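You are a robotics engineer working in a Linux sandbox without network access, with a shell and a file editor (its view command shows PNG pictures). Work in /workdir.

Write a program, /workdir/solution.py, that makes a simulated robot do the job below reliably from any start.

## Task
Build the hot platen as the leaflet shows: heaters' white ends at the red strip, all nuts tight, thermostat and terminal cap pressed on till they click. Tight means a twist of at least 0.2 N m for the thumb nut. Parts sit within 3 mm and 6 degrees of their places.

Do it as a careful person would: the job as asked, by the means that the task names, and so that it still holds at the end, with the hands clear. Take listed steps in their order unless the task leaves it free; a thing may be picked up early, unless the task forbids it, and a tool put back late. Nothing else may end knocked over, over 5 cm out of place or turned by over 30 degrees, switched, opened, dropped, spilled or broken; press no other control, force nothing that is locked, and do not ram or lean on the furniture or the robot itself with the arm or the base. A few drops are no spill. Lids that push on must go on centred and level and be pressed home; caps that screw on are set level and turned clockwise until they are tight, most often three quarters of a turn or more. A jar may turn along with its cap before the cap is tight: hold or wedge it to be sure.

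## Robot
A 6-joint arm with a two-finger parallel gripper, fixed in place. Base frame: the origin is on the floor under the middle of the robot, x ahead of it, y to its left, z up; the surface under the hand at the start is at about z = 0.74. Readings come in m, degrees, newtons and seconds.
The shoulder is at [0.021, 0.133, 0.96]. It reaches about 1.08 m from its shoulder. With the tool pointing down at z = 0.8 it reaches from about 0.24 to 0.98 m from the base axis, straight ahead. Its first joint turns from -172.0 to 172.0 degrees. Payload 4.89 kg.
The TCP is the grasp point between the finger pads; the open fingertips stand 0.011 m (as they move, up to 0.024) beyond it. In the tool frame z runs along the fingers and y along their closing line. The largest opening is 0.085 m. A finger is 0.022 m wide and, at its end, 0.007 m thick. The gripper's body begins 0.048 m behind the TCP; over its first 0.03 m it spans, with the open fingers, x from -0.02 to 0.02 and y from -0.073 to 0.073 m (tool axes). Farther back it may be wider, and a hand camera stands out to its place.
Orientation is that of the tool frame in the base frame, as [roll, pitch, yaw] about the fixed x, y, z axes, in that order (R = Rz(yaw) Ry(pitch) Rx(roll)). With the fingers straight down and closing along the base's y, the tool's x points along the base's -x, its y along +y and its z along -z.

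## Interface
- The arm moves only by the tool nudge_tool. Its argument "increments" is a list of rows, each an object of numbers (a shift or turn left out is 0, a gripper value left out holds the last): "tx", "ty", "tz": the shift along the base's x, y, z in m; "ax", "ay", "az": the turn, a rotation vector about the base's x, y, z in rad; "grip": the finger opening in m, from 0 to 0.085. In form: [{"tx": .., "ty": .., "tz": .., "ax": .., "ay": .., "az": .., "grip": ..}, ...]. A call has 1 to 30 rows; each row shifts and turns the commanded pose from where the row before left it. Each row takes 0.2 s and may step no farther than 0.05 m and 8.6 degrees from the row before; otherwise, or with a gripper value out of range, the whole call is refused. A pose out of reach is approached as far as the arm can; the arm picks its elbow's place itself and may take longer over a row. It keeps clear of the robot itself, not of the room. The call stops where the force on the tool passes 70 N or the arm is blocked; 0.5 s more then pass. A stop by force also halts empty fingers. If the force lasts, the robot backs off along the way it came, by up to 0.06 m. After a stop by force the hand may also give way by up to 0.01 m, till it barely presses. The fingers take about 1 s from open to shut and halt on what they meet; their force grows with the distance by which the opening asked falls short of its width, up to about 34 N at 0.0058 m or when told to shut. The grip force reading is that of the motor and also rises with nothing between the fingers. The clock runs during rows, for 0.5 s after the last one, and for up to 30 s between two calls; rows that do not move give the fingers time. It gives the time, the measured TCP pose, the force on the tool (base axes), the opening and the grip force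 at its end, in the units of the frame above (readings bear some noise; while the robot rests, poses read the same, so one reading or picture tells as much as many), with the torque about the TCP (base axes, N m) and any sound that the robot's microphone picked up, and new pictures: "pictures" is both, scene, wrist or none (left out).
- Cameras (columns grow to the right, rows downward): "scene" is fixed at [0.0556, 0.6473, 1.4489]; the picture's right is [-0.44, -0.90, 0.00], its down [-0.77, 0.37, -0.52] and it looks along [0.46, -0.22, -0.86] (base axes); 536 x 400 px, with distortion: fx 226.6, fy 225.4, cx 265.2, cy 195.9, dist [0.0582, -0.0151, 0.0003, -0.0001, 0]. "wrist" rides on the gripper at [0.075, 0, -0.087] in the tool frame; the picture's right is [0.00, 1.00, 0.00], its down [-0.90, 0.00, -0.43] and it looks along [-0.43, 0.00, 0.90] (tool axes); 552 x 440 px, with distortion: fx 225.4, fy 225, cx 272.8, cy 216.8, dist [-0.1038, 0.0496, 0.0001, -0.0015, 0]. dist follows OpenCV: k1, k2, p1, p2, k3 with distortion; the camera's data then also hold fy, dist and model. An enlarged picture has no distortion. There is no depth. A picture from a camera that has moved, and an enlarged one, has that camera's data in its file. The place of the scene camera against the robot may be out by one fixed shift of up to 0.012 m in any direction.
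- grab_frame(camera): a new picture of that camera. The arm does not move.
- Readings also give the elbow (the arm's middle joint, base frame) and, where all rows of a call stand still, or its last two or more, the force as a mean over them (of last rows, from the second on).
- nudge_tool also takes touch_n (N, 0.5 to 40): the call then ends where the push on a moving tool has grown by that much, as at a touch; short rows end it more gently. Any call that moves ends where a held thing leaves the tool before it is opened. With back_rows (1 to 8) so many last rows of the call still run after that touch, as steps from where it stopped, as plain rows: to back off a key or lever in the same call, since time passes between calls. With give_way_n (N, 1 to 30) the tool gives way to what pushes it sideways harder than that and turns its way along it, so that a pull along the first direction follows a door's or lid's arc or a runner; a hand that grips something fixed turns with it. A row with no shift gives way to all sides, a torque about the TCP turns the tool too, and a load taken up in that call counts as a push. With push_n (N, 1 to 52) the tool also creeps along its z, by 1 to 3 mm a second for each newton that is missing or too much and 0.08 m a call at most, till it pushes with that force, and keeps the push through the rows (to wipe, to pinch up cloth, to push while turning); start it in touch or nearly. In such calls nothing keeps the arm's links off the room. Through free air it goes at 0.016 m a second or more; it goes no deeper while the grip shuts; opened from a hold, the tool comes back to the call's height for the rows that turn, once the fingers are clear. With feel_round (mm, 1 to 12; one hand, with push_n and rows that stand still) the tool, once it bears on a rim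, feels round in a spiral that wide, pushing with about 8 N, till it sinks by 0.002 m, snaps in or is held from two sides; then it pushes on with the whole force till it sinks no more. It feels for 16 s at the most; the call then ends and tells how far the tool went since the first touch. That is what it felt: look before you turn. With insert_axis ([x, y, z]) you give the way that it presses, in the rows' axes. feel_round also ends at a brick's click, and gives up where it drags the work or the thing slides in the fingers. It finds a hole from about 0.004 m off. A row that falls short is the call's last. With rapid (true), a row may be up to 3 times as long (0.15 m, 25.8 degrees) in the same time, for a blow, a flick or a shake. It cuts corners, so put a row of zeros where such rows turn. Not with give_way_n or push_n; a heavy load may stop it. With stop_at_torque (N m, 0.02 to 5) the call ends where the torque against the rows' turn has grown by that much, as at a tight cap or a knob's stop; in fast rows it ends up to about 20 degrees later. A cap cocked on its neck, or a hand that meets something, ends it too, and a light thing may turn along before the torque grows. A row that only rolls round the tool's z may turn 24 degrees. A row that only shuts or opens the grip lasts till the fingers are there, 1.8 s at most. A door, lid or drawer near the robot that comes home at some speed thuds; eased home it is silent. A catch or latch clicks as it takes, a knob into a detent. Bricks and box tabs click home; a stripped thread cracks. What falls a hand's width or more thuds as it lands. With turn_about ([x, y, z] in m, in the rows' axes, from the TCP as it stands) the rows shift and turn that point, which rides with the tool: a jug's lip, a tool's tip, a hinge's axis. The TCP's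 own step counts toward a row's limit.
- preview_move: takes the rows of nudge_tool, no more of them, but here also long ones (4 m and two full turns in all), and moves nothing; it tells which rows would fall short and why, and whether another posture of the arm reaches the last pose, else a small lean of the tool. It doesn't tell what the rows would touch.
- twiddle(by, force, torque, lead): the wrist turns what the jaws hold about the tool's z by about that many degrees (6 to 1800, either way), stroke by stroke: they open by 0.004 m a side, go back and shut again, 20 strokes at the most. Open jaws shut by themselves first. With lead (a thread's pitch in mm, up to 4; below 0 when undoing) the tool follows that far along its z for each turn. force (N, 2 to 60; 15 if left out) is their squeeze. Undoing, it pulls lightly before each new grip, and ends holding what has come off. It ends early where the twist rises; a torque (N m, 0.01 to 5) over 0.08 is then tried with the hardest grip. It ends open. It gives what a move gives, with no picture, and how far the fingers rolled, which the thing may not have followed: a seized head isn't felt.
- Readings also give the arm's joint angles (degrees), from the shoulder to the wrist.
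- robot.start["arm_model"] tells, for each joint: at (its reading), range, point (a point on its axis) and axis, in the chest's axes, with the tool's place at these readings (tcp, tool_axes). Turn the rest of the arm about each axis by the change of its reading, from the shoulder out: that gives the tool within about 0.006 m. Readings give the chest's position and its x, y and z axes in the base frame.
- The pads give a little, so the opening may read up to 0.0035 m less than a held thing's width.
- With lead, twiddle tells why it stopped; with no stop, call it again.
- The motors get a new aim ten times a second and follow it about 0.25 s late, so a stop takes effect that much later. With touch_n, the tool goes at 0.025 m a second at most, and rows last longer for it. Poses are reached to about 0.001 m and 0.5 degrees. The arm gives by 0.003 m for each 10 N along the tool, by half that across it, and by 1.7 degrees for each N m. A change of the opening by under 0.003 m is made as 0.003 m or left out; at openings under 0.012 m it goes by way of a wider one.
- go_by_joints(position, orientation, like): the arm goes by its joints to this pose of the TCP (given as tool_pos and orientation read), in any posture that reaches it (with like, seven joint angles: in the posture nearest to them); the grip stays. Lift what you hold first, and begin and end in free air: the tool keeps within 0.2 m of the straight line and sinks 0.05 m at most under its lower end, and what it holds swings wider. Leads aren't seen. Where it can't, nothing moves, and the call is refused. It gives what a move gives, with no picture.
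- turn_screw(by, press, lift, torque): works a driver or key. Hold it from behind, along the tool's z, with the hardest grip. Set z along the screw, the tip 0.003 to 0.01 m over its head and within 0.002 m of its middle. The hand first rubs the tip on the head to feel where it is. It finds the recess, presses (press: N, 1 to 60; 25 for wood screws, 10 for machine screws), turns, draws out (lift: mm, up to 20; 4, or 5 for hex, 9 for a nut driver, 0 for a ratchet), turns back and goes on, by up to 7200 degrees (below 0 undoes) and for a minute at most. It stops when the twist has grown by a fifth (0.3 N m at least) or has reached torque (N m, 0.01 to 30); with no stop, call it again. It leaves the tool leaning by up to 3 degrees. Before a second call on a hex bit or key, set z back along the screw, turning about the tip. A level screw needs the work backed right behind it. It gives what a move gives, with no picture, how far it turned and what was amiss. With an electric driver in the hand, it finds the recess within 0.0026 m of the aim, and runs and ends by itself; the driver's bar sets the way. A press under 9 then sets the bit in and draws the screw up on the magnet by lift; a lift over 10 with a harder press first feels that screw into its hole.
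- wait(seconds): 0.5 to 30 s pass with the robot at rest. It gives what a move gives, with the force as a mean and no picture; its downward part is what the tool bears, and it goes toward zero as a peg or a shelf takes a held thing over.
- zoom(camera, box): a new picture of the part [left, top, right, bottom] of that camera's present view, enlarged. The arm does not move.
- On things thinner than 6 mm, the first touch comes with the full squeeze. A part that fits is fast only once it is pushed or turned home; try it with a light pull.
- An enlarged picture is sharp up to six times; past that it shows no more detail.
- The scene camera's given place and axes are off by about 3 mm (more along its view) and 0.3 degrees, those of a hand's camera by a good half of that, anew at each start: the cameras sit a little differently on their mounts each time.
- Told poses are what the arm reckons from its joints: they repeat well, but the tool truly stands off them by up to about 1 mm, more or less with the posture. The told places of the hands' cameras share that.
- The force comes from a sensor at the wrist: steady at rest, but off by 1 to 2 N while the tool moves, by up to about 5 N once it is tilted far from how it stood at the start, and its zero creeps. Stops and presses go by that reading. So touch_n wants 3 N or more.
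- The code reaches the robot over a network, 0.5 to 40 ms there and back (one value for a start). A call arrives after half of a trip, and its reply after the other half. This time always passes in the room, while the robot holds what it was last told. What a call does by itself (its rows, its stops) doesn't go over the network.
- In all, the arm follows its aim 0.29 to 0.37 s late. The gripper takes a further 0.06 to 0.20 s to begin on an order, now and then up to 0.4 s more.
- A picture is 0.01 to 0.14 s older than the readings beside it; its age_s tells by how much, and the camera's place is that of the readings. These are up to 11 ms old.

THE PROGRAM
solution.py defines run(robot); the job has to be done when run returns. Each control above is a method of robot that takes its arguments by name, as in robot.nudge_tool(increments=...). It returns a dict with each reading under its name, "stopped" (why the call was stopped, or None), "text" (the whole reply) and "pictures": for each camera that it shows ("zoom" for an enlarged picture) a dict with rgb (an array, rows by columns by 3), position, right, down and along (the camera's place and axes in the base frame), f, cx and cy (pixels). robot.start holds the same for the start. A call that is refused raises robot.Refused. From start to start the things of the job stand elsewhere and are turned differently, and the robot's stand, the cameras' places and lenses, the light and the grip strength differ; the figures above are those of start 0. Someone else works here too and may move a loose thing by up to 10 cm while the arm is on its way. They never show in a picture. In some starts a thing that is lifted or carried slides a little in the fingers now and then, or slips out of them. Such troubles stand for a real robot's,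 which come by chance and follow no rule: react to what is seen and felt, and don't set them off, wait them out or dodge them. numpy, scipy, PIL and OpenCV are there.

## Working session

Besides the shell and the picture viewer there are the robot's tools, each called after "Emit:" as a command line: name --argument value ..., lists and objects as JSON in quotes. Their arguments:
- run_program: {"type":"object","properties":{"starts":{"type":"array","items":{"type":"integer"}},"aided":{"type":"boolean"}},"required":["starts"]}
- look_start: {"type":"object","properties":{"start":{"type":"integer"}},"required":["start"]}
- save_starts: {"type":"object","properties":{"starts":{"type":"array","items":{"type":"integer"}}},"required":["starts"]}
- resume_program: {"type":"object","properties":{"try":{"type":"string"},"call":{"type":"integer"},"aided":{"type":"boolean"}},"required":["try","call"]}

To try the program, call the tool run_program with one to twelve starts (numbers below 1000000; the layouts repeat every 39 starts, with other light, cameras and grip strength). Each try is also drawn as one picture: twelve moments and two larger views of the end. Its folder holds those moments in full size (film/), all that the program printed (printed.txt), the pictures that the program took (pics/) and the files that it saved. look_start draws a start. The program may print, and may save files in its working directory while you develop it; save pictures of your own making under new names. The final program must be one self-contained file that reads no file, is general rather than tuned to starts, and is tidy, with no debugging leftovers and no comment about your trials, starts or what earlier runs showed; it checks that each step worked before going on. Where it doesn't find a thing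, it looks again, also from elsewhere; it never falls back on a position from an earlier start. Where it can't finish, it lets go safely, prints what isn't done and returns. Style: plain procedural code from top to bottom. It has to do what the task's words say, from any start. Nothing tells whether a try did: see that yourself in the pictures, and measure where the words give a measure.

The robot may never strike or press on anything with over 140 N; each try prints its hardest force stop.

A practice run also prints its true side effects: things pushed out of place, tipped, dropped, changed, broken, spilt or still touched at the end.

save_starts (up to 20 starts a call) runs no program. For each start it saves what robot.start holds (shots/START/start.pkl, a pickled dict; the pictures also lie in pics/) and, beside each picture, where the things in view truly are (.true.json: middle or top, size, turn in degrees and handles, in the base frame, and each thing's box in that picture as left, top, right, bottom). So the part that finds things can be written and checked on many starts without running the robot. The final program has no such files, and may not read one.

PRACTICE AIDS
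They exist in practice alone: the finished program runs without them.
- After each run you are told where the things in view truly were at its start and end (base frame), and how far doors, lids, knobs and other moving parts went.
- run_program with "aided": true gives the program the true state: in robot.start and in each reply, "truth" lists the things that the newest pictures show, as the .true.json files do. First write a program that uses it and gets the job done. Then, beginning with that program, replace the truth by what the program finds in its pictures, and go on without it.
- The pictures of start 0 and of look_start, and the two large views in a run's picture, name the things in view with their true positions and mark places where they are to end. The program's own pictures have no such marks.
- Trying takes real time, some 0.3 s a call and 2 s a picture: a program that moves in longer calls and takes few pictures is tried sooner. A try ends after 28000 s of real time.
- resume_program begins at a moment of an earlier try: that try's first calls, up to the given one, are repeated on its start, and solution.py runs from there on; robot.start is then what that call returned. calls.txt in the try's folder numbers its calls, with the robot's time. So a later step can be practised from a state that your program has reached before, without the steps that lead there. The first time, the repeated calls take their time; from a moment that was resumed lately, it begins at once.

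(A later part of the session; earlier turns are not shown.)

```bash
cd /workdir; cat src/a_*.py src/b_*.py src/c_*.py
```

```text
"""Builds the hot platen: heaters, thermostat, sensor, bars, blocks, spacers, cover, nuts, cap."""
from itertools import product

import cv2
import numpy as np
from scipy import ndimage
from scipy.spatial.transform import Rotation

MM = 0.001
TABLE = 0.74
UP = np.array([0.0, 0.0, 1.0])
STATE = {}


# ---------------------------------------------------------------- poses (4 x 4 matrices)

def pose(position=(0, 0, 0), turn=None):
    matrix = np.eye(4)
    matrix[:3, 3] = position
    if turn is not None:
        matrix[:3, :3] = turn
    return matrix


def spin(axis, degrees):
    return Rotation.from_euler(axis, degrees, degrees=True).as_matrix()


def twist(six):
    """The pose of a shift (first three) and a rotation vector (last three)."""
    return pose(six[:3], cv2.Rodrigues(np.array(six[3:6], float))[0])


def inverse(matrix):
    return pose(-matrix[:3, :3].T @ matrix[:3, 3], matrix[:3, :3].T)


def carry(matrix, points):
    return np.asarray(points, float) @ matrix[:3, :3].T + matrix[:3, 3]


def shifted(matrix, shift):
    return pose(matrix[:3, 3] + shift, matrix[:3, :3])


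def heading(vector):
    return np.degrees(np.arctan2(vector[1], vector[0]))


def towards(degrees):
    return np.array([np.cos(np.radians(degrees)), np.sin(np.radians(degrees)), 0])


def unit(vector):
    return vector / np.linalg.norm(vector)


def angle_between(a, b):
    return np.degrees(np.arccos(np.clip(unit(a) @ unit(b), -1, 1)))


def apart(a, b):
    """The level distance between two points."""
    return np.linalg.norm((a - b)[:2])


def among(point, others):
    return any(apart(point, other) < 0.015 for other in others)


# ---------------------------------------------------------------- shapes of the parts (given in mm)

def ring(radius, z, x=0, y=0):
    turn = np.linspace(0, 2 * np.pi, 48, endpoint=False)
    return np.stack([x + radius * np.cos(turn), y + radius * np.sin(turn), np.full(48, z)], 1) * MM


def barrel(radius, low, high, fillet=0, x=0, y=0):
    """An upright cylinder whose top edge is rounded."""
    top = [ring(radius - fillet * (1 - np.cos(a)), high - fillet * (1 - np.sin(a)), x, y)
           for a in np.linspace(0, np.pi / 2, 4 if fillet else 1)]
    return np.vstack([ring(radius, low, x, y)] + top)


def cuboid(xs, ys, zs):
    return np.array([(x, y, z) for x in xs for y in ys for z in zs], float) * MM


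def rod(start, end, fillet=1):
    """A length of a heater, along x."""
    return barrel(6.2, start, end, fillet) @ spin("y", 90).T


STANDING, LYING, UPSIDE_DOWN, TOPPLED = (0, 50), (50, 130), (130, 181), (50, 181)
# Weights of red, green and blue by which the inside of a shape is higher than the outside.
BRIGHT, DARK, WARM, LEAFY = (0.7, 0.3, 0), (-0.5, -0.5, 0), (1, 0, -1), (0, 1, -1)
REDDER, GREENER, COOL = (1, -0.5, -0.5), (-0.5, 1, -0.5), (-1, 0.5, 0.5)
# Tints: the logs of red/green and blue/green, less those of the table.
RED, GREEN, TEAL, BRASS, YELLOW = (1.1, -0.17), (-0.5, -0.52), (-0.37, -0.07), (0.37, -0.82), (0.2, -1.1)
STEEL, WHITE, COPPER, PALE_GREEN, WOOD = (0.18, -0.15), (0.15, -0.11), (0.6, -0.6), (0.06, -0.39), (0.35, -0.46)


def shape(points, colour, tilts=(0, 181), beyond=(UP, -99), blur=0.1):
    """A convex outline that shows at these tilts of its part, and beyond a plane (normal, distance).

    Colour None takes any edge; blur is how much wider or narrower the outline may seem.
    """
    return {"points": points, "colour": colour, "tilts": tilts, "beyond": beyond, "blur": blur * MM}


def holed_slab(half_width, top, colour):
    holes = [shape(ring(3.9, top, x=x), tuple(-c for c in colour), STANDING) for x in (-72, 72)]
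    return holes + [shape(cuboid((-80.8, 80.8), (-half_width, half_width), (top,)), colour, STANDING),
                    shape(cuboid((-80.8, 80.8), (half_width,), (0, top)), colour, LYING)]


STUDS = [(-72, 52), (72, -52), (72, 52), (-72, -52)]
SOCKET, POST, TERMINAL = (0, -20), (0, 20), (0, 55)
STRIP = cuboid((-57.6, 57.6), (68.8, 73.8), (16, 23))

# A part's origin is the middle of its foot, with z up. The base's y points to the red strip, the cover's y to its
# terminal. A heater's origin is its middle, and its x points to the white end.
SHAPES = {
    "base": [shape(cuboid((-84.5, 84.5), (-74.7, 74.7), (16,)), BRIGHT), shape(STRIP, REDDER),
             shape(barrel(7.4, 16, 28, 0, *SOCKET), WARM), shape(ring(3.3, 28, *SOCKET), DARK)]
    + [shape(barrel(3, 29, 78, 0.7, x, y), None, beyond=(UP, 32)) for x, y in STUDS],
    "heater": [shape(rod(47, 65), BRIGHT, beyond=((1, 0, 0), 47.5), blur=0.3),
               shape(rod(47, 47, 0), None, beyond=(UP, 2.5)), shape(rod(-64.7, 64.7, 0), STEEL, blur=0.5),
               shape(-rod(47, 65), None, beyond=((-1, 0, 0), 64), blur=0.5)],
    "thermostat": [shape(barrel(8, 7, 18.2, 1.8), REDDER, (0, LYING[1])),
                   shape(barrel(8, 7, 18.2, 1.8), REDDER, UPSIDE_DOWN, (UP, 8)),
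                   shape(barrel(7.7, 0, 7), None, TOPPLED, (-UP, -6.5)), shape(ring(3.2, 0), DARK, UPSIDE_DOWN)],
    "sensor": [shape(barrel(6.5, 11, 29, 1.6), GREENER), shape(barrel(3, 0, 11), None, TOPPLED, (-UP, -10.5))],
    "bar": holed_slab(8.9, 10, WARM),
    "block": holed_slab(18.9, 12, LEAFY),
    "spacer": [shape(ring(8, 14), BRIGHT, STANDING), shape(ring(3.5, 14), DARK, STANDING),
               shape(barrel(8, 0, 14), WARM)],
    "cover": [shape(cuboid((-89.8, 89.8), (-79.9, 79.9), (27,)), BRIGHT), shape(barrel(16.8, 27, 55, 1.9), COOL),
              shape(barrel(6.7, 32, 40, 0.8, *TERMINAL), WARM)] + [shape(ring(3.9, 27, x, y), DARK) for x, y in STUDS],
    "nut": [shape(barrel(12.7, 5, 15), WARM), shape(ring(3.3, 15), DARK, STANDING),
            shape(ring(3.3, 0), DARK, UPSIDE_DOWN), shape(barrel(7, 0, 5), WARM, LYING, (-UP, -4.5))],
    "cap": [shape(barrel(11.9, 0, 18, 2.7), DARK)],
}
HEATER_ENDS = [shape(rod(47, 65), BRIGHT, beyond=((1, 0, 0), 63.5)), SHAPES["heater"][1], SHAPES["heater"][3]]
ROUND = ("thermostat", "sensor", "spacer", "nut", "cap")
LONG = ("heater", "bar", "block")

# The patch by which a part is spotted: its tint, how far that may be off, its middle, its half length and width.
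PATCHES = {
    "base": (RED, 0.55, (0, 71.3, 20), (57, 3)),
    "heater": (STEEL, 0.12, (0, 0, 0), (63, 5)),
    "thermostat": (RED, 0.55, (0, 0, 13), (7, 7)),
    "sensor": (GREEN, 0.4, (0, 0, 20), (6, 6)),
    "bar": (COPPER, 0.17, (0, 0, 5), (79, 8)),
    "block": (PALE_GREEN, 0.15, (0, 0, 6), (79, 18)),
    "spacer": (WHITE, 0.11, (0, 0, 7), (7, 7)),
    "cover": (TEAL, 0.2, (0, 0, 43), (16, 16)),
    "nut": (BRASS, 0.25, (0, 0, 10), (11, 11)),
    "cap": (WHITE, 0.2, (0, 0, 9), (11, 11)),
}

# What bears out a part and tells its ends apart: tilts, spots, their tint, how far that may be off, the share that shows it.
MARKS = {
    "thermostat": [(STANDING, ring(4, 18), RED, 0.7, 1), (LYING, cuboid((-3, 3), (-3, 3), (2, 3, 4)), STEEL, 0.17, 1),
                   (LYING, cuboid((-3, 3), (-3, 3), (11, 13, 15)), RED, 0.6, 0.7),
                   (UPSIDE_DOWN, ring(8, 13), RED, 0.6, 0.1)],
    "sensor": [(STANDING, np.vstack([ring(radius, 29) for radius in (1, 2.5, 4)]), GREEN, 0.5, 1),
               (TOPPLED, cuboid((0,), (0,), range(2, 9)), STEEL, 0.17, 1)],
}

# Each part's width between the fingers and the height of its grip point.
GRIPS = {"heater": (12.3, 1), "thermostat": (15.8, 13), "sensor": (12.8, 22), "bar": (18, 7), "block": (38, 8),
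         "spacer": (15.6, 8), "cover": (34, 40), "nut": (25, 11), "cap": (23.8, 10)}

# The leaflet's steps in their order, with the seats on the base (x, y, z, turn).
SEATS = {
    "heater": [(x, 0, 22.2, 90) for x in (-17.6, 17.6, -46.8, 46.8)],
    "thermostat": [(*POST, 26, 0)],
    "sensor": [(*SOCKET, 17, 0)],
    "bar": [(0, y, 28.6, 0) for y in (52, -52)],
    "block": [(0, y, 38.8, 0) for y in (52, -52)],
    "spacer": [(x, y, 51, 0) for x, y in STUDS],
    "cover": [(0, 0, 41, 0)],
    "nut": [(x, y, 68, 0) for x, y in STUDS],
    "cap": [(*TERMINAL, 73, 0)],
}
# How far over its seat a part first meets what it goes on to, and below what height it has found its way.
ENTRIES = {"heater": (10, 4.5), "thermostat": (7, 4), "sensor": (11, 5), "bar": (50, 8), "block": (40, 8),
           "spacer": (28, 7), "cover": (13, 5), "nut": (11, 7.8), "cap": (9, 5)}
PEGS = {"spacer": shape(barrel(3, 0, 27, 0.7), None, beyond=(UP, 3)),
        "nut": shape(barrel(3, 0, 10, 0.7), None, beyond=(UP, 2)), "cap": shape(barrel(6.7, 0, 8, 0.8), WARM)}
CLICKING = ("thermostat", "cap")
NUT_TORQUE = 0.3

# What the hand has to keep clear of on the bare base.
BASE_SOLIDS = ([cuboid((-85, 85), (-75, 75), (16,)), ring(7.4, 28, *SOCKET), ring(8, 26, *POST), ring(3, 32, *POST)]
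               + [cuboid((-58, 58), (31 * side, 74 * side), (25,)) for side in (-1, 1)]
               + [ring(6, 79, x, y) for x, y in STUDS])


def width_of(kind):
    return GRIPS[kind][0] * MM


def points_of(kind):
    return np.vstack([s["points"] for s in SHAPES[kind]] + [[(0, 0, 0)]])


def patch_middle(kind):
    return np.array(PATCHES[kind][2]) * MM


def tilt_of(place):
    return angle_between(place[:3, 2], UP)


def finger_reach(opening):
    """How far the fingertips stand beyond the TCP."""
    return np.interp(opening, [0, 0.016, 0.03, 0.04, 0.05, 0.07, 0.085], [24.2, 24.4, 24, 22.9, 21.3, 16.5, 11.1]) * MM


def hand_pieces(opening):
    """Convex pieces that cover the fingers, their links and the gripper's body, in the tool frame."""
    half, tip = opening / 2 / MM, finger_reach(opening) / MM
    pieces = [cuboid((-20, 20), (-45, 45), (-75, -47))]
    for side in (np.array([1, 1, 1]), np.array([1, -1, 1])):
        pieces.append(cuboid((-11, 11), (half + 0.3, half + 7.5), (tip - 38, tip)) * side)
        pieces.append(np.vstack([cuboid((-8, 8), (half + 5, half + 12), (tip - 3,)),
                                 cuboid((-8, 8), (half + 5, half + 17), (tip - 15, tip - 40))]) * side)
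        pieces.append(np.vstack([cuboid((-19, 19), (half + 2, half + 19), (tip - 32,)),
                                 cuboid((-19, 19), (min(half + 2, 8), half + 40), (-47,))]) * side)
    return pieces


# ---------------------------------------------------------------- pictures and model fits

def camera_pose(view):
    return view["told"] @ twist(STATE["mount_error"])


def project(view, points, camera=None):
    local = carry(inverse(camera_pose(view) if camera is None else camera), points)
    return view["centre"] + view["f"] * local[..., :2] / np.maximum(local[..., 2:], 0.005)


def on_level(view, pixels, height):
    """Where the rays through these pixels meet the level plane at that height."""
    camera = camera_pose(view)
    flat = (np.asarray(pixels, float) - view["centre"]) / view["f"]
    rays = np.concatenate([flat, np.ones(flat.shape[:-1] + (1,))], -1) @ camera[:3, :3].T
    return camera[:3, 3] + rays * (height - camera[2, 3]) / np.minimum(rays[..., 2:], -0.05)


def pixels_per_metre(view, point):
    return view["f"] / max(carry(inverse(camera_pose(view)), point)[2], 0.02)


def sample(image, pixels):
    grid = np.asarray(pixels, np.float32).reshape(len(pixels), -1, 2)
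    values = cv2.remap(image, grid, None, cv2.INTER_LINEAR, borderMode=cv2.BORDER_REPLICATE)
    return values.reshape(np.shape(pixels)[:-1] + image.shape[2:])


def in_sight(view, pixels, heights=TABLE):
    """Which pixels lie in the picture and show what is at these heights, with nothing known in front of it."""
    height, width = view["roof"].shape
    u, v = np.round(pixels[..., 0]).astype(int), np.round(pixels[..., 1]).astype(int)
    inside = (u >= 1) & (u < width - 1) & (v >= 1) & (v < height - 1)
    return inside & (view["roof"][np.clip(v, 0, height - 1), np.clip(u, 0, width - 1)] < heights)


def hide_behind(view, solids):
    """The view with all that lies lower than these convex solids hidden where they show."""
    roof = view["roof"].copy()
    for solid in sorted(solids, key=lambda points: points[:, 2].max()):
        hull = cv2.convexHull(np.int32(project(view, solid) + 0.5))
        cv2.fillConvexPoly(roof, hull, solid[:, 2].max() - MM)
        cv2.polylines(roof, [hull], True, solid[:, 2].max() - MM, 3)
    return dict(view, roof=np.maximum(roof, view["roof"]))


def outline(view, place, points):
    """Evenly spread model points on the outline of a convex shape, with the outward normals in the picture."""
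    flat = project(view, carry(place, points))
    order = cv2.convexHull(flat.astype(np.float32), returnPoints=False)[:, 0]
    order = np.append(order, order[0])
    steps = np.diff(flat[order], axis=0)
    lengths = np.maximum(np.linalg.norm(steps, axis=1), 1e-6)
    run = np.append(0, np.cumsum(lengths))
    count = int(np.clip(run[-1] / 3, 24, 120))
    at = (np.arange(count) + 0.5) * run[-1] / count
    side = np.searchsorted(run, at) - 1
    share = ((at - run[side]) / lengths[side])[:, None]
    found = points[order[side]] * (1 - share) + points[order[side + 1]] * share
    normals = steps[side][:, ::-1] * [1, -1] / lengths[side, None]
    return found, normals


def log_colours(image):
    """Logs of red/green, blue/green and green."""
    logs = np.log(image + 8)
    return np.stack([logs[..., 0] - logs[..., 1], logs[..., 2] - logs[..., 1], logs[..., 1]], -1)


def edge_strength(profiles, colour):
    """How much each step along these outward profiles looks like leaving a shape of that colour."""
    def slope(values):
        return ndimage.gaussian_filter1d(values, 1.2, axis=1, order=1, mode="nearest")

    if colour is None:
        return np.linalg.norm(slope(profiles), axis=2)
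    if len(colour) == 3:
        return -slope(profiles) @ np.array(colour, float)
    unlike = np.linalg.norm(log_colours(profiles)[..., :2] - STATE["table_tint"] - colour, axis=2)
    return 60 * slope(np.minimum(unlike / np.linalg.norm(colour), 1.2)) + 0.2 * np.linalg.norm(slope(profiles), axis=2)


def find_edges(view, place, shape, reach):
    """Looks across a shape's outline, reach metres either way, for the edge that the shape should make."""
    points, normals = outline(view, place, shape["points"])
    pixels = project(view, carry(place, points))
    heights = carry(place, points)[:, 2]
    seen = in_sight(view, pixels, heights) & (points @ shape["beyond"][0] > shape["beyond"][1] * MM)
    points, normals, pixels, heights = points[seen], normals[seen], pixels[seen], heights[seen]
    if not len(points):
        return None
    scale = pixels_per_metre(view, carry(place, points.mean(0)))
    half = max(reach * scale, 2.0)
    step = max(half / 8, 0.5)
    offsets = np.arange(-np.ceil(half / step) - 3, np.ceil(half / step) + 4) * step
    across = pixels[:, None] + offsets[None, :, None] * normals[:, None]
    along = normals[:, None, ::-1] * [1, -1]
    profile = sum(sample(view["image"], across + k * along) for k in (-1, 0, 1)) / 3
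    strength = edge_strength(profile, shape["colour"]) * max(3.0, 3.0 / step)
    strength[~in_sight(view, across, heights[:, None])] = 0
    peak = (strength[:, 1:-1] >= strength[:, :-2]) & (strength[:, 1:-1] > strength[:, 2:])
    merit = np.where(peak, np.sqrt(np.maximum(strength[:, 1:-1], 0)), 0) * np.exp(-0.5 * (offsets[1:-1] / half) ** 2)
    best = np.argmax(merit, axis=1) + 1
    rows = np.arange(len(best))
    left, mid, right = strength[rows, best - 1], strength[rows, best], strength[rows, best + 1]
    fine = np.clip(0.5 * (left - right) / np.minimum(left - 2 * mid + right, -1e-6), -1, 1)
    targets = pixels + (offsets[best] + fine * step)[:, None] * normals
    weights = np.where(merit[rows, best - 1] > 0, np.clip((mid - 3) / 10, 0, 1), 0)
    return {"view": view, "points": points, "normals": normals, "targets": targets, "weights": weights, "scale": scale,
            "blur": shape["blur"] * scale, "merit": merit[rows, best - 1]}


def edge_errors(edges, place, mount_error):
    """How far each found edge lies from the model's, in pixels."""
    cameras = {id(e["view"]): e["view"]["told"] @ twist(mount_error) for e in edges}
    return np.concatenate([
        np.sum((project(e["view"], carry(place, e["points"]), cameras[id(e["view"])]) - e["targets"]) * e["normals"], 1)
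        for e in edges])


def fit(views, shapes, guess, freedom, reaches=(3, 1.5, 0.7, 0.5), calibrate=False):
    """Moves a model from a guessed pose onto the edges in the pictures.

    freedom gives the likely error of the guess in the model's axes (three shifts in mm, three turns in degrees),
    reaches the width of each round's search in mm. With calibrate, the camera's mount is fitted too.
    Returns the pose and the share of the outlines that the pictures bear out.
    """
    spread = np.maximum(np.r_[np.array(freedom[:3]) * MM, np.radians(freedom[3:])], 1e-7)
    state = np.zeros(6)
    if calibrate:
        spread = np.r_[spread, [3 * MM] * 3, np.radians([0.3] * 3)]
        state = np.r_[state, STATE["mount_error"]]
    shapes = [s for s in shapes if s["tilts"][0] <= tilt_of(guess) < s["tilts"][1]]
    score = 0.0
    for reach in reaches:
        place = guess @ twist(state)
        edges = [find_edges(view, place, shape, reach * MM) for view in views for shape in shapes]
        edges = [e for e in edges if e]
        if not edges:
            return guess, 0.0
        counts = [len(e["weights"]) for e in edges]
        weights = np.concatenate([e["weights"] for e in edges])
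        scales = np.repeat([e["scale"] for e in edges], counts)
        blurs = np.repeat(np.diag([e["blur"] for e in edges]), counts, axis=0)
        slack = np.maximum(0.35 * reach * MM * scales, 0.6)

        def errors_at(x):
            return edge_errors(edges, guess @ twist(x), x[6:] if calibrate else STATE["mount_error"])

        errors = errors_at(state)
        slopes = np.stack([(errors_at(state + 1e-5 * axis) - errors) / 1e-5 for axis in np.eye(len(state))], 1)
        slopes = np.hstack([slopes, blurs])
        unknowns, priors = np.r_[state, np.zeros(len(edges))], np.r_[spread, np.ones(len(edges))] ** -2
        for _ in range(4):
            trust = weights / (1 + (errors / slack) ** 2) ** 2 / (2 * slack) ** 2
            normal = slopes.T @ (slopes * trust[:, None]) + np.diag(priors)
            unknowns = unknowns - np.linalg.solve(normal, slopes.T @ (trust * errors) + unknowns * priors)
            state = unknowns[:len(spread)]
            errors = errors_at(state) + blurs @ unknowns[len(spread):]
        if calibrate:
            STATE["mount_error"] = state[6:].copy()
        score = np.sum(weights * (np.abs(errors) < np.maximum(0.4 * MM * scales, 0.9))) / max(len(weights), 30)
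    return guess @ twist(state), score
```

```bash
cd /workdir; cat src/d_*.py src/e_*.py src/f_*.py
```

```text
def told_pose(picture):
    axes = np.stack([picture["right"], picture["down"], picture["along"]], 1)
    return pose(picture["position"], Rotation.from_matrix(axes).as_matrix())


def make_view(picture):
    return {"told": told_pose(picture), "f": picture["f"], "centre": np.array([picture["cx"], picture["cy"]]),
            "image": picture["rgb"].astype(np.float32), "roof": np.zeros(picture["rgb"].shape[:2], np.float32)}


def make_wrist_view(picture, opening):
    """A view that also holds the tool's pose and knows where the hand is in the way."""
    view = make_view(picture)
    view["tool"] = view["told"] @ inverse(STATE["mount"])
    for piece in hand_pieces(opening):
        cv2.fillConvexPoly(view["roof"], cv2.convexHull(np.int32(project(view, carry(view["tool"], piece)))), np.inf)
    return view
# ---------------------------------------------------------------- spotting parts

CELL = 0.002


def bluest_colour(view):
    colours = log_colours(cv2.blur(view["image"], (5, 5)))[view["roof"] == 0]
    blue = colours[:, 1] - colours[:, 0]
    return np.median(colours[(blue > np.percentile(blue, 75)) & (colours[:, 2] > np.log(60))], axis=0)


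def top_view(view, point, half=0.2, level=0.008):
    """The picture laid on a plane that high over the table round a point, in colours against the table's."""
    steps = np.arange(-half, half, CELL)
    spots = np.stack(np.meshgrid(point[0] + steps, point[1] + steps, [TABLE + level]), -1)[:, :, 0]
    pixels = project(view, spots)
    smooth = cv2.GaussianBlur(view["image"], (0, 0), 0.4 * CELL * pixels_per_metre(view, point))
    colours = log_colours(sample(smooth, pixels))
    tint = colours[..., :2] - STATE["table_tint"]
    seen = in_sight(view, pixels)
    bare = seen & (np.linalg.norm(tint, axis=2) < 0.09)
    shade = colours[..., 2] - np.median(colours[..., 2][bare if bare.sum() > 200 else ...])
    return {"view": view, "middle": point, "spots": spots, "tint": tint, "shade": shade, "seen": seen,
            "bare": bare & (shade > -0.6)}


def likeness(tints, tint, tolerance):
    return np.clip(2.5 - 2 * np.linalg.norm(tints - tint, axis=-1) / tolerance, 0, 1)


def stencil(half_length, half_width, angle, gap, band):
    """An even weight over the cells that lie between gap and gap + band outside a patch (mm, degrees)."""
    size = int((half_length + half_width / 3 + gap + band) * MM / CELL) + 1
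    x, y = np.meshgrid(*[np.arange(-size, size + 1) * CELL / MM] * 2)
    along, across = np.abs(np.tensordot(spin("z", -angle)[:2, :2], [x, y], 1))
    outside = np.maximum(along - half_length, across - half_width)
    if half_length == half_width:
        outside = np.hypot(x, y) - half_width
    cells = ((outside > gap) & (outside <= gap + band)).astype(np.float32)
    return cells / cells.sum()


def colour_match(top, kind):
    """How well each cell of a top view has a part's colour, and how much of that is owed to the platen."""
    matching = likeness(top["tint"], *PATCHES[kind][:2]) * top["seen"]
    known = np.zeros_like(top["seen"])
    if kind == "cap":
        matching *= np.clip(-4 * top["shade"] - 1.6, 0, 1)
    if kind == "spacer":
        matching *= np.clip(4 * top["shade"] + 3.2, 0, 1)
    if kind == "heater":
        # On the plate, steel shows only by being darker.
        plate = covered_by(top, carry(STATE["base"], points_of("base"))) & (matching > 0)
        if plate.any():
            matching[plate] *= np.clip(6 * (np.percentile(top["shade"][plate], 80) - top["shade"][plate]) - 1, 0, 1)
    if kind == "thermostat":
        known = covered_by(top, carry(STATE["base"], STRIP), 1)
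    for other, seat in STATE["placed"]:
        if other == kind and kind in LONG:
            known |= covered_by(top, carry(seat_pose(seat), points_of(kind)), 0)
    return np.float32(matching), np.float32(matching * known)


def bore_on_plate(top):
    """A pale part that stands on the plate shows only by its dark bore. Returns it as a list of patches."""
    plate = covered_by(top, carry(STATE["base"], cuboid((-85, 85), (-75, 75), (30,))), 0)
    for x, y in STUDS:
        plate &= ~covered_by(top, carry(STATE["base"], barrel(3, 30, 78, 0, x, y)))
    depth = cv2.erode(top["shade"], np.uint8(stencil(5, 5, 0, 0, 1.2) > 0)) - top["shade"]
    depth *= plate * likeness(cv2.blur(top["tint"], (5, 5)), WHITE, 0.15)
    return [(0.4, top["spots"].reshape(-1, 3)[np.argmax(depth)], 0)] if depth.max() > 0.6 else []


def patches(top, kind):
    """Places in a top view whose colour and size are a part's, the best first: (strength, spot, heading)."""
    size = PATCHES[kind][3]
    matching, known = colour_match(top, kind)
    angles = [0] if size[0] == size[1] else np.arange(0, 180, 4)
    answers = []
    for angle in angles:
        inside, around = (cv2.filter2D(cells, -1, stencil(*size, angle, *band), borderType=cv2.BORDER_CONSTANT)
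                          for cells, band in ((matching - 0.7 * known, (-20, 20)), (matching - known, (5, 7))))
        answers.append(inside - 1.5 * around)
    best, turns = np.max(answers, axis=0), np.argmax(answers, axis=0)
    found = []
    while best.max() > 0.3 and len(found) < 6:
        cell = np.unravel_index(np.argmax(best), best.shape)
        spot, angle = top["spots"][cell], angles[turns[cell]]
        local = np.abs((top["spots"] - spot) @ spin("z", angle)) / MM
        near = (local[..., 0] < 1.3 * size[0] + 4) & (local[..., 1] < size[1] + 6)
        if len(angles) == 1:
            spot = np.average(top["spots"][near], axis=0, weights=(matching - 0.9 * known)[near])
        found.append((best[cell], spot, angle))
        best[near] = 0
    if kind == "thermostat":
        # Upside down it shows nothing but its steel foot, and looks like a spacer.
        found += [(strength / 3, spot, 0) for strength, spot, _ in patches(top, "spacer") if not over_platen(spot, 0)]
    return found + (bore_on_plate(top) if kind in ("thermostat", "spacer") else [])


def bare_share(top, spot, kind):
    """How much of a spot's surroundings is bare table; next to none round a drawing on the leaflet."""
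    distance = np.linalg.norm(top["spots"] - spot, axis=2)
    inner, outer = (0.02, 0.04) if kind in ROUND else (0.04, 0.13)
    around = (distance > inner) & (distance < outer) & top["seen"]
    return np.sum(top["bare"] & around) / max(around.sum(), 1)


def cover_heading(view, knob):
    """The heading of the cover's x, told by its brass terminal and the yellow sign opposite."""
    smooth = cv2.blur(view["image"], (3, 3))
    support = 0
    for tint, radii, depth in ((BRASS, (49, 55, 61), -6), (YELLOW, (-42, -50, -58), -16)):
        pixels = project(view, np.stack([ring(radius, depth) for radius in radii]) + knob)
        tints = log_colours(sample(smooth, pixels))[..., :2] - STATE["table_tint"]
        support += np.sum(likeness(tints, tint, 0.22) * in_sight(view, pixels), axis=0)
    return heading(ring(1, 0)[np.argmax(ndimage.gaussian_filter1d(support, 1, mode="wrap"))]) - 90


def covered_by(top, points, margin=2):
    """The cells of a top view in which the solid with these corner points shows."""
    cells = np.zeros(top["seen"].shape, np.uint8)
    corner = top["spots"][0, 0]
    shadow = on_level(top["view"], project(top["view"], points), corner[2])
    cv2.fillConvexPoly(cells, cv2.convexHull(np.int32((shadow - corner)[:, :2] / CELL + 0.5)), 1)
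    return top["seen"] & (cv2.dilate(cells, None, iterations=margin) > 0)


def lowest(kind, place):
    return carry(place, points_of(kind))[:, 2].min() - TABLE


def white_end(views, place):
    """How much brighter a heater is at the end that should be white than anywhere along the rest of it."""
    lengths = np.arange(-60, 62, 3)
    spots = np.stack([cuboid((x,), range(-4, 5, 2), (2,)) for x in lengths])
    steps = []
    for view in views:
        pixels = project(view, carry(place, spots))
        levels = log_colours(sample(view["image"], pixels))[..., 2].mean(1)
        white, steel = (levels[in_sight(view, pixels).all(1) & part] for part in (lengths > 50, lengths < 43))
        if len(white) > 1 and len(steel) > 8:
            steps.append(np.median(white) - np.percentile(steel, 90))
    return np.clip(np.mean(steps or [0.25]), -0.3, 0.45)


def fit_ends(views, kind, place, score):
    """Mends a fit of a heater that has caught its long sides but not its ends. Returns the pose and its score."""
    def merit(result):
        edges = [find_edges(view, result[0], end, MM) for view in views for end in HEATER_ENDS]
        return result[1] + 0.5 * np.mean([np.log(e["merit"].mean() + 1) for e in edges if e] or [0])

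    if kind != "heater":
        return place, score
    other = max((fit(views, SHAPES[kind], place @ pose([shift * MM, 0, 0]), (3, 1, 3, 0, 3, 1), (4, 2.5, 1.5, 0.7))
                 for shift in (-15, -10, -5, 5, 10, 15)), key=merit)
    return other if merit(other) > merit((place, score)) + 0.08 else (place, score)


def open_end(views, place):
    """How much darker than its rim a cap is inside the end that should be open, or not so at the other end."""
    steps = []
    for view, (z, outward) in product(views, ((0, -1), (18, 1))):
        if outward * unit(carry(inverse(place), camera_pose(view)[:3, 3]))[2] > 0.3:
            rim, bore = (np.median(sample(view["image"], project(view, carry(place, ring(r, z))))) for r in (9, 5.5))
            steps.append(outward * (0.2 - np.log((rim + 4) / (bore + 4))))
    return np.clip(np.mean(steps or [0]), -0.3, 0)


def marks_score(views, kind, place):
    """About zero if a part is that way round, and about -0.3 if the marks on its ends do not show."""
    if kind == "heater":
        return white_end(views, place) - 0.3
    if kind == "cap":
        return open_end(views, place)
    score = 0
    for tilts, spots, tint, tolerance, share in MARKS.get(kind, ()):
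        if not tilts[0] <= tilt_of(place) < tilts[1]:
            continue
        shown = [(view, project(view, carry(place, spots))) for view in views]
        colours = np.vstack([sample(view["image"], pixels)[in_sight(view, pixels)] for view, pixels in shown])
        if not len(colours):
            return -0.1
        tints = log_colours(colours)[:, :2] - STATE["table_tint"]
        uneven = 1 - np.mean(likeness(tints, np.median(tints, axis=0), 0.25)) if tilts == STANDING else 0
        score += min(0.3 * (np.mean(likeness(tints, tint, tolerance)) / share - 1) - uneven, 0)
    return max(score, -0.3)


def resting_turns(kind, angle):
    """The ways in which a part can rest when its patch has that heading, the usual ones first."""
    turns = [spin("z", angle)]
    if kind in ("base", "heater"):
        turns += [spin("z", angle + more) for more in (180, -2.5, 2.5, 177.5, 182.5)]
    if kind in LONG:
        turns += [turn @ spin("y", slope) for turn in turns[:2] for slope in (-8, 8, -18, 18)]
    if kind in ("bar", "block"):
        turns.append(spin("xz", [90, angle]))
    if kind == "cover":
        turns += [spin("zyz", [angle - way, slope, way]) for slope in (15, 30) for way in range(0, 360, 45)]
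    if kind in ROUND:
        turns += [spin("yz", [90, lie]) for lie in range(0, 180 if kind == "spacer" else 360, 20)]
        turns += [spin("x", 180)] * (kind != "spacer")
    return turns


def identify(views, kind, middle, angle):
    """Tries the ways in which a part can rest with its patch at middle. Returns the best pose and its score."""
    def attempt(guess):
        tilt = tilt_of(guess)
        if kind in ROUND:
            freedom = (4, 4, 4, 15, 6, 0) if LYING[0] < tilt < LYING[1] else (4, 4, 4, 1, 1, 0)
        elif kind == "cover" and tilt > 2:
            freedom = (8, 8, 8, 8, 8, 6)
        else:
            freedom = (4, 4, 4, 6 if tilt > 2 and kind != "heater" else 1, 6 if tilt > 2 or kind == "heater" else 1, 4)
        reaches = {"cover": (12, 8, 5), "base": (9, 6), "block": (9, 6), "bar": (7, 5)}.get(kind, ())
        place, score = fit(views, SHAPES[kind], guess, freedom, reaches + (4, 2.5, 1.5, 0.7))
        sunk = len(views) > 1 and lowest(kind, place) < -4 * MM
        return place, 0.0 if sunk else score + marks_score(views, kind, place)

    def merit(result):
        return result[1] - 0.1 * (tilt_of(result[0]) > STANDING[1]) - 0.05 * (tilt_of(result[0]) > 4)

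    turns = resting_turns(kind, cover_heading(views[0], middle) if kind == "cover" else angle)
    # A heater's white end is no part of its patch on the bright plate.
    centres = [patch_middle(kind)] + [np.array([-0.009, 0, 0])] * (kind == "heater" and bool(over_platen(middle)))
    results, ray = [], camera_pose(views[0])[:3, 3] - middle
    for centre, turn in product(centres, turns):
        guess = pose(middle - turn @ centre, turn)
        results.append(attempt(shifted(guess, max(-lowest(kind, guess) - 2 * MM, 0) * ray / ray[2])))
        if len(results) == 1 + (kind in ("base", "heater")) and max(map(merit, results)) > 0.8:
            return max(results, key=merit)
    results += [attempt(place) for place, _ in sorted(results, key=merit)[-3:]]
    return max(results, key=merit)


# ---------------------------------------------------------------- the arm and the hand's camera

def take_in(reply):
    """Keeps the readings of a reply and hands it on."""
    STATE["tool"] = pose(reply["tool_pos"], spin("xyz", reply["orientation"]))
    STATE["opening"], STATE["lift"] = reply["gripper_width"], reply["force"][2]
    STATE["clicked"] |= any(sound in str(reply.get("heard")) for sound in ("snap", "click"))
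    return reply


def call(name, **arguments):
    """Runs a control that ends where it likes. Returns why it stopped."""
    reply = take_in(getattr(STATE["robot"], name)(**arguments))
    STATE["aim"] = STATE["tool"]
    return reply["stopped"] or ""


def radius_of(point):
    return np.linalg.norm((point - STATE["shoulder"])[:2])


def bearing_of(point):
    return heading(point - STATE["shoulder"])


def wrist_for(position, down):
    """For a TCP and its z: the way from the first wrist joint to the second, that joint's height, the spare reach."""
    wrist = position - 0.242 * down - STATE["shoulder"]
    plane = spin("z", heading(wrist) - np.degrees(np.arcsin(min(0.1333 / np.linalg.norm(wrist[:2]), 1))))
    outward = unit(np.cross(down, plane[:, 1]))
    first = wrist - 0.0997 * outward
    return outward, first[2] + STATE["shoulder"][2], 0.817 - np.linalg.norm((first @ plane)[[0, 2]])


def last_joint(tool):
    outward = wrist_for(tool[:3, 3], tool[:3, 2])[0]
    return np.degrees(np.arctan2(np.cross(tool[:3, 0], outward) @ tool[:3, 2], -outward @ tool[:3, 0]))


def with_last_joint(position, down, degrees):
    outward = wrist_for(position, down)[0]
    x = np.sin(np.radians(degrees)) * np.cross(outward, down) - np.cos(np.radians(degrees)) * outward
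    return pose(position, np.stack([x, np.cross(down, x), down], 1))


def within_reach(tool):
    _, height, spare = wrist_for(tool[:3, 3], tool[:3, 2])
    return spare > 0.009 and height > TABLE + 0.11 and abs(last_joint(tool)) < 166


def drawn_in(tool):
    """The pose itself, or drawn towards the robot till the arm reaches it."""
    while wrist_for(tool[:3, 3], tool[:3, 2])[2] < 0.004 and radius_of(tool[:3, 3]) > 0.5:
        tool = shifted(tool, -0.003 * towards(bearing_of(tool[:3, 3])))
    return tool


def route(start, end):
    """The goals that lead to end without winding the last joint past its stop."""
    first, last = last_joint(start), last_joint(end)
    count = int(abs(last - first) // 60) + 1
    between = [(start * (1 - share) + end * share, first + (last - first) * share)
               for share in np.arange(1, count) / count]
    return [drawn_in(with_last_joint(mix[:3, 3], unit(mix[:3, 2]), joint)) for mix, joint in between] + [end]


def difference(start, end):
    """The shift and the turn, in the base's axes, that lead from one pose to another."""
    return np.r_[end[:3, 3] - start[:3, 3], Rotation.from_matrix(end[:3, :3] @ start[:3, :3].T).as_rotvec()]


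def alike(a, b, distance, degrees):
    change = np.abs(difference(a, b))
    return change[:3].max() < distance and np.degrees(change[3:].max()) < degrees


def changed(tool, change):
    return pose(tool[:3, 3] + change[:3], twist(change)[:3, :3] @ tool[:3, :3])


def rows_between(start, end, step):
    change = difference(start, end)
    count = int(max(np.linalg.norm(change[:3]) / step, np.degrees(np.linalg.norm(change[3:])) / 8.4)) + 1
    return [dict(zip(("tx", "ty", "tz", "ax", "ay", "az"), map(float, change / count))) for _ in range(count)]


def move(*goals, step=0.045, grip=None, **options):
    """Goes through the goals in straight lines. Returns why it stopped early, or an empty text."""
    rows, start = [], STATE["aim"]
    for goal in goals:
        for end in route(start, goal):
            rows += rows_between(start, end, step)
            start = end
    if grip is not None:
        rows[min(3, len(rows) - 1)]["grip"] = float(grip)
    rows += [{}] * (0 if options else 2)
    for first in range(0, len(rows), 30):
        stopped = call("nudge_tool", increments=rows[first:first + 30], **options)
        if stopped:
            return stopped
    miss = difference(goals[-1], STATE["tool"])
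    if np.linalg.norm(miss[:3]) > 4 * MM:
        return "fell short"
    STATE["aim"] = changed(goals[-1], 0.3 * miss)
    return ""


def rise(height, **options):
    return move(drawn_in(shifted(STATE["aim"], height * UP)), step=0.02, **options)


def travel(goal, grip=None):
    """Goes to a goal by a height at which the hand and what it holds clear the platen, and warily down from there."""
    ends = STATE["aim"], goal
    hanging = np.vstack([STATE["load"], cuboid((-11, 11), (-50, 50), (25,))])
    height = TABLE + (0.092 if free_seats("cover") else 0.108) - min(np.min(hanging @ end[2, :3]) for end in ends)
    goals = [drawn_in(shifted(end, max(height - end[2, 3], 0) * UP)) for end in ends]
    if goal[2, 3] > height - 0.008:
        return move(*goals, drawn_in(goal), grip=grip)
    return move(*goals, grip=grip) or move(drawn_in(goal), step=0.005, touch_n=12) or move(drawn_in(goal))


def settle(goal, points):
    """Corrects the arm's small misses till these points of the tool stand where the goal wants them."""
    for _ in range(4):
        if np.abs(carry(goal, points) - carry(STATE["tool"], points))[:, :2].max() < 0.3 * MM:
            return
        aim = changed(STATE["aim"], 0.6 * difference(STATE["tool"], goal))
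        if move(shifted(aim, 0.003 * UP), aim):
            return


def push(newtons, **options):
    """Pushes straight down with that force, and eases off again."""
    resting = STATE["lift"]
    call("nudge_tool", increments=[{}] * (3 if newtons < 10 else 6), push_n=newtons, insert_axis=[0, 0, -1], **options)
    for _ in range(4):
        if STATE["lift"] - resting < 2.5:
            return
        call("nudge_tool", increments=[{"tz": 0.4 * MM * (STATE["lift"] - resting)}])


def set_grip(opening):
    take_in(STATE["robot"].nudge_tool(increments=[{"grip": float(opening)}]))


def tool_turn(yaw, lean=0):
    """Fingers down with the camera looking towards yaw; lean tips the fingers that way."""
    return spin("yz", [-lean, yaw]) @ np.diag([-1.0, 1.0, -1.0])


def lens_pixels(points):
    """Where points show in the wrist camera's whole picture."""
    lens = STATE["lens"]
    local = carry(inverse(STATE["tool"] @ STATE["mount"] @ twist(STATE["mount_error"])), points)
    flat = np.clip(local[:, :2] / np.maximum(local[:, 2:], 0.005), -1.5, 1.5)
    squared = np.sum(flat ** 2, 1, keepdims=True)
    bent = flat * (1 + lens["dist"][0] * squared + lens["dist"][1] * squared ** 2)
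    return bent * lens["f"] + [lens["cx"], lens["cy"]]


def look(points, margin):
    """A picture by the wrist camera, enlarged to these points and a margin round them."""
    size = np.array(STATE["lens"]["rgb"].shape[1::-1], float)
    corners = (np.reshape(points, (-1, 1, 3)) + cuboid(*[(-1, 1)] * 3) / MM * margin).reshape(-1, 3)
    pixels = np.clip(lens_pixels(corners), 0, size)
    span = size * np.clip(np.max(np.ptp(pixels, axis=0) / size), 1 / 6, 1)
    low = np.clip((pixels.min(0) + pixels.max(0) - span) / 2, 0, size - span)
    reply = STATE["robot"].zoom(camera="wrist", box=[int(round(edge)) for edge in (*low, *(low + span))])
    view = make_wrist_view(reply["pictures"]["zoom"], STATE["opening"])
    STATE["tool"] = view["tool"]
    return view
```

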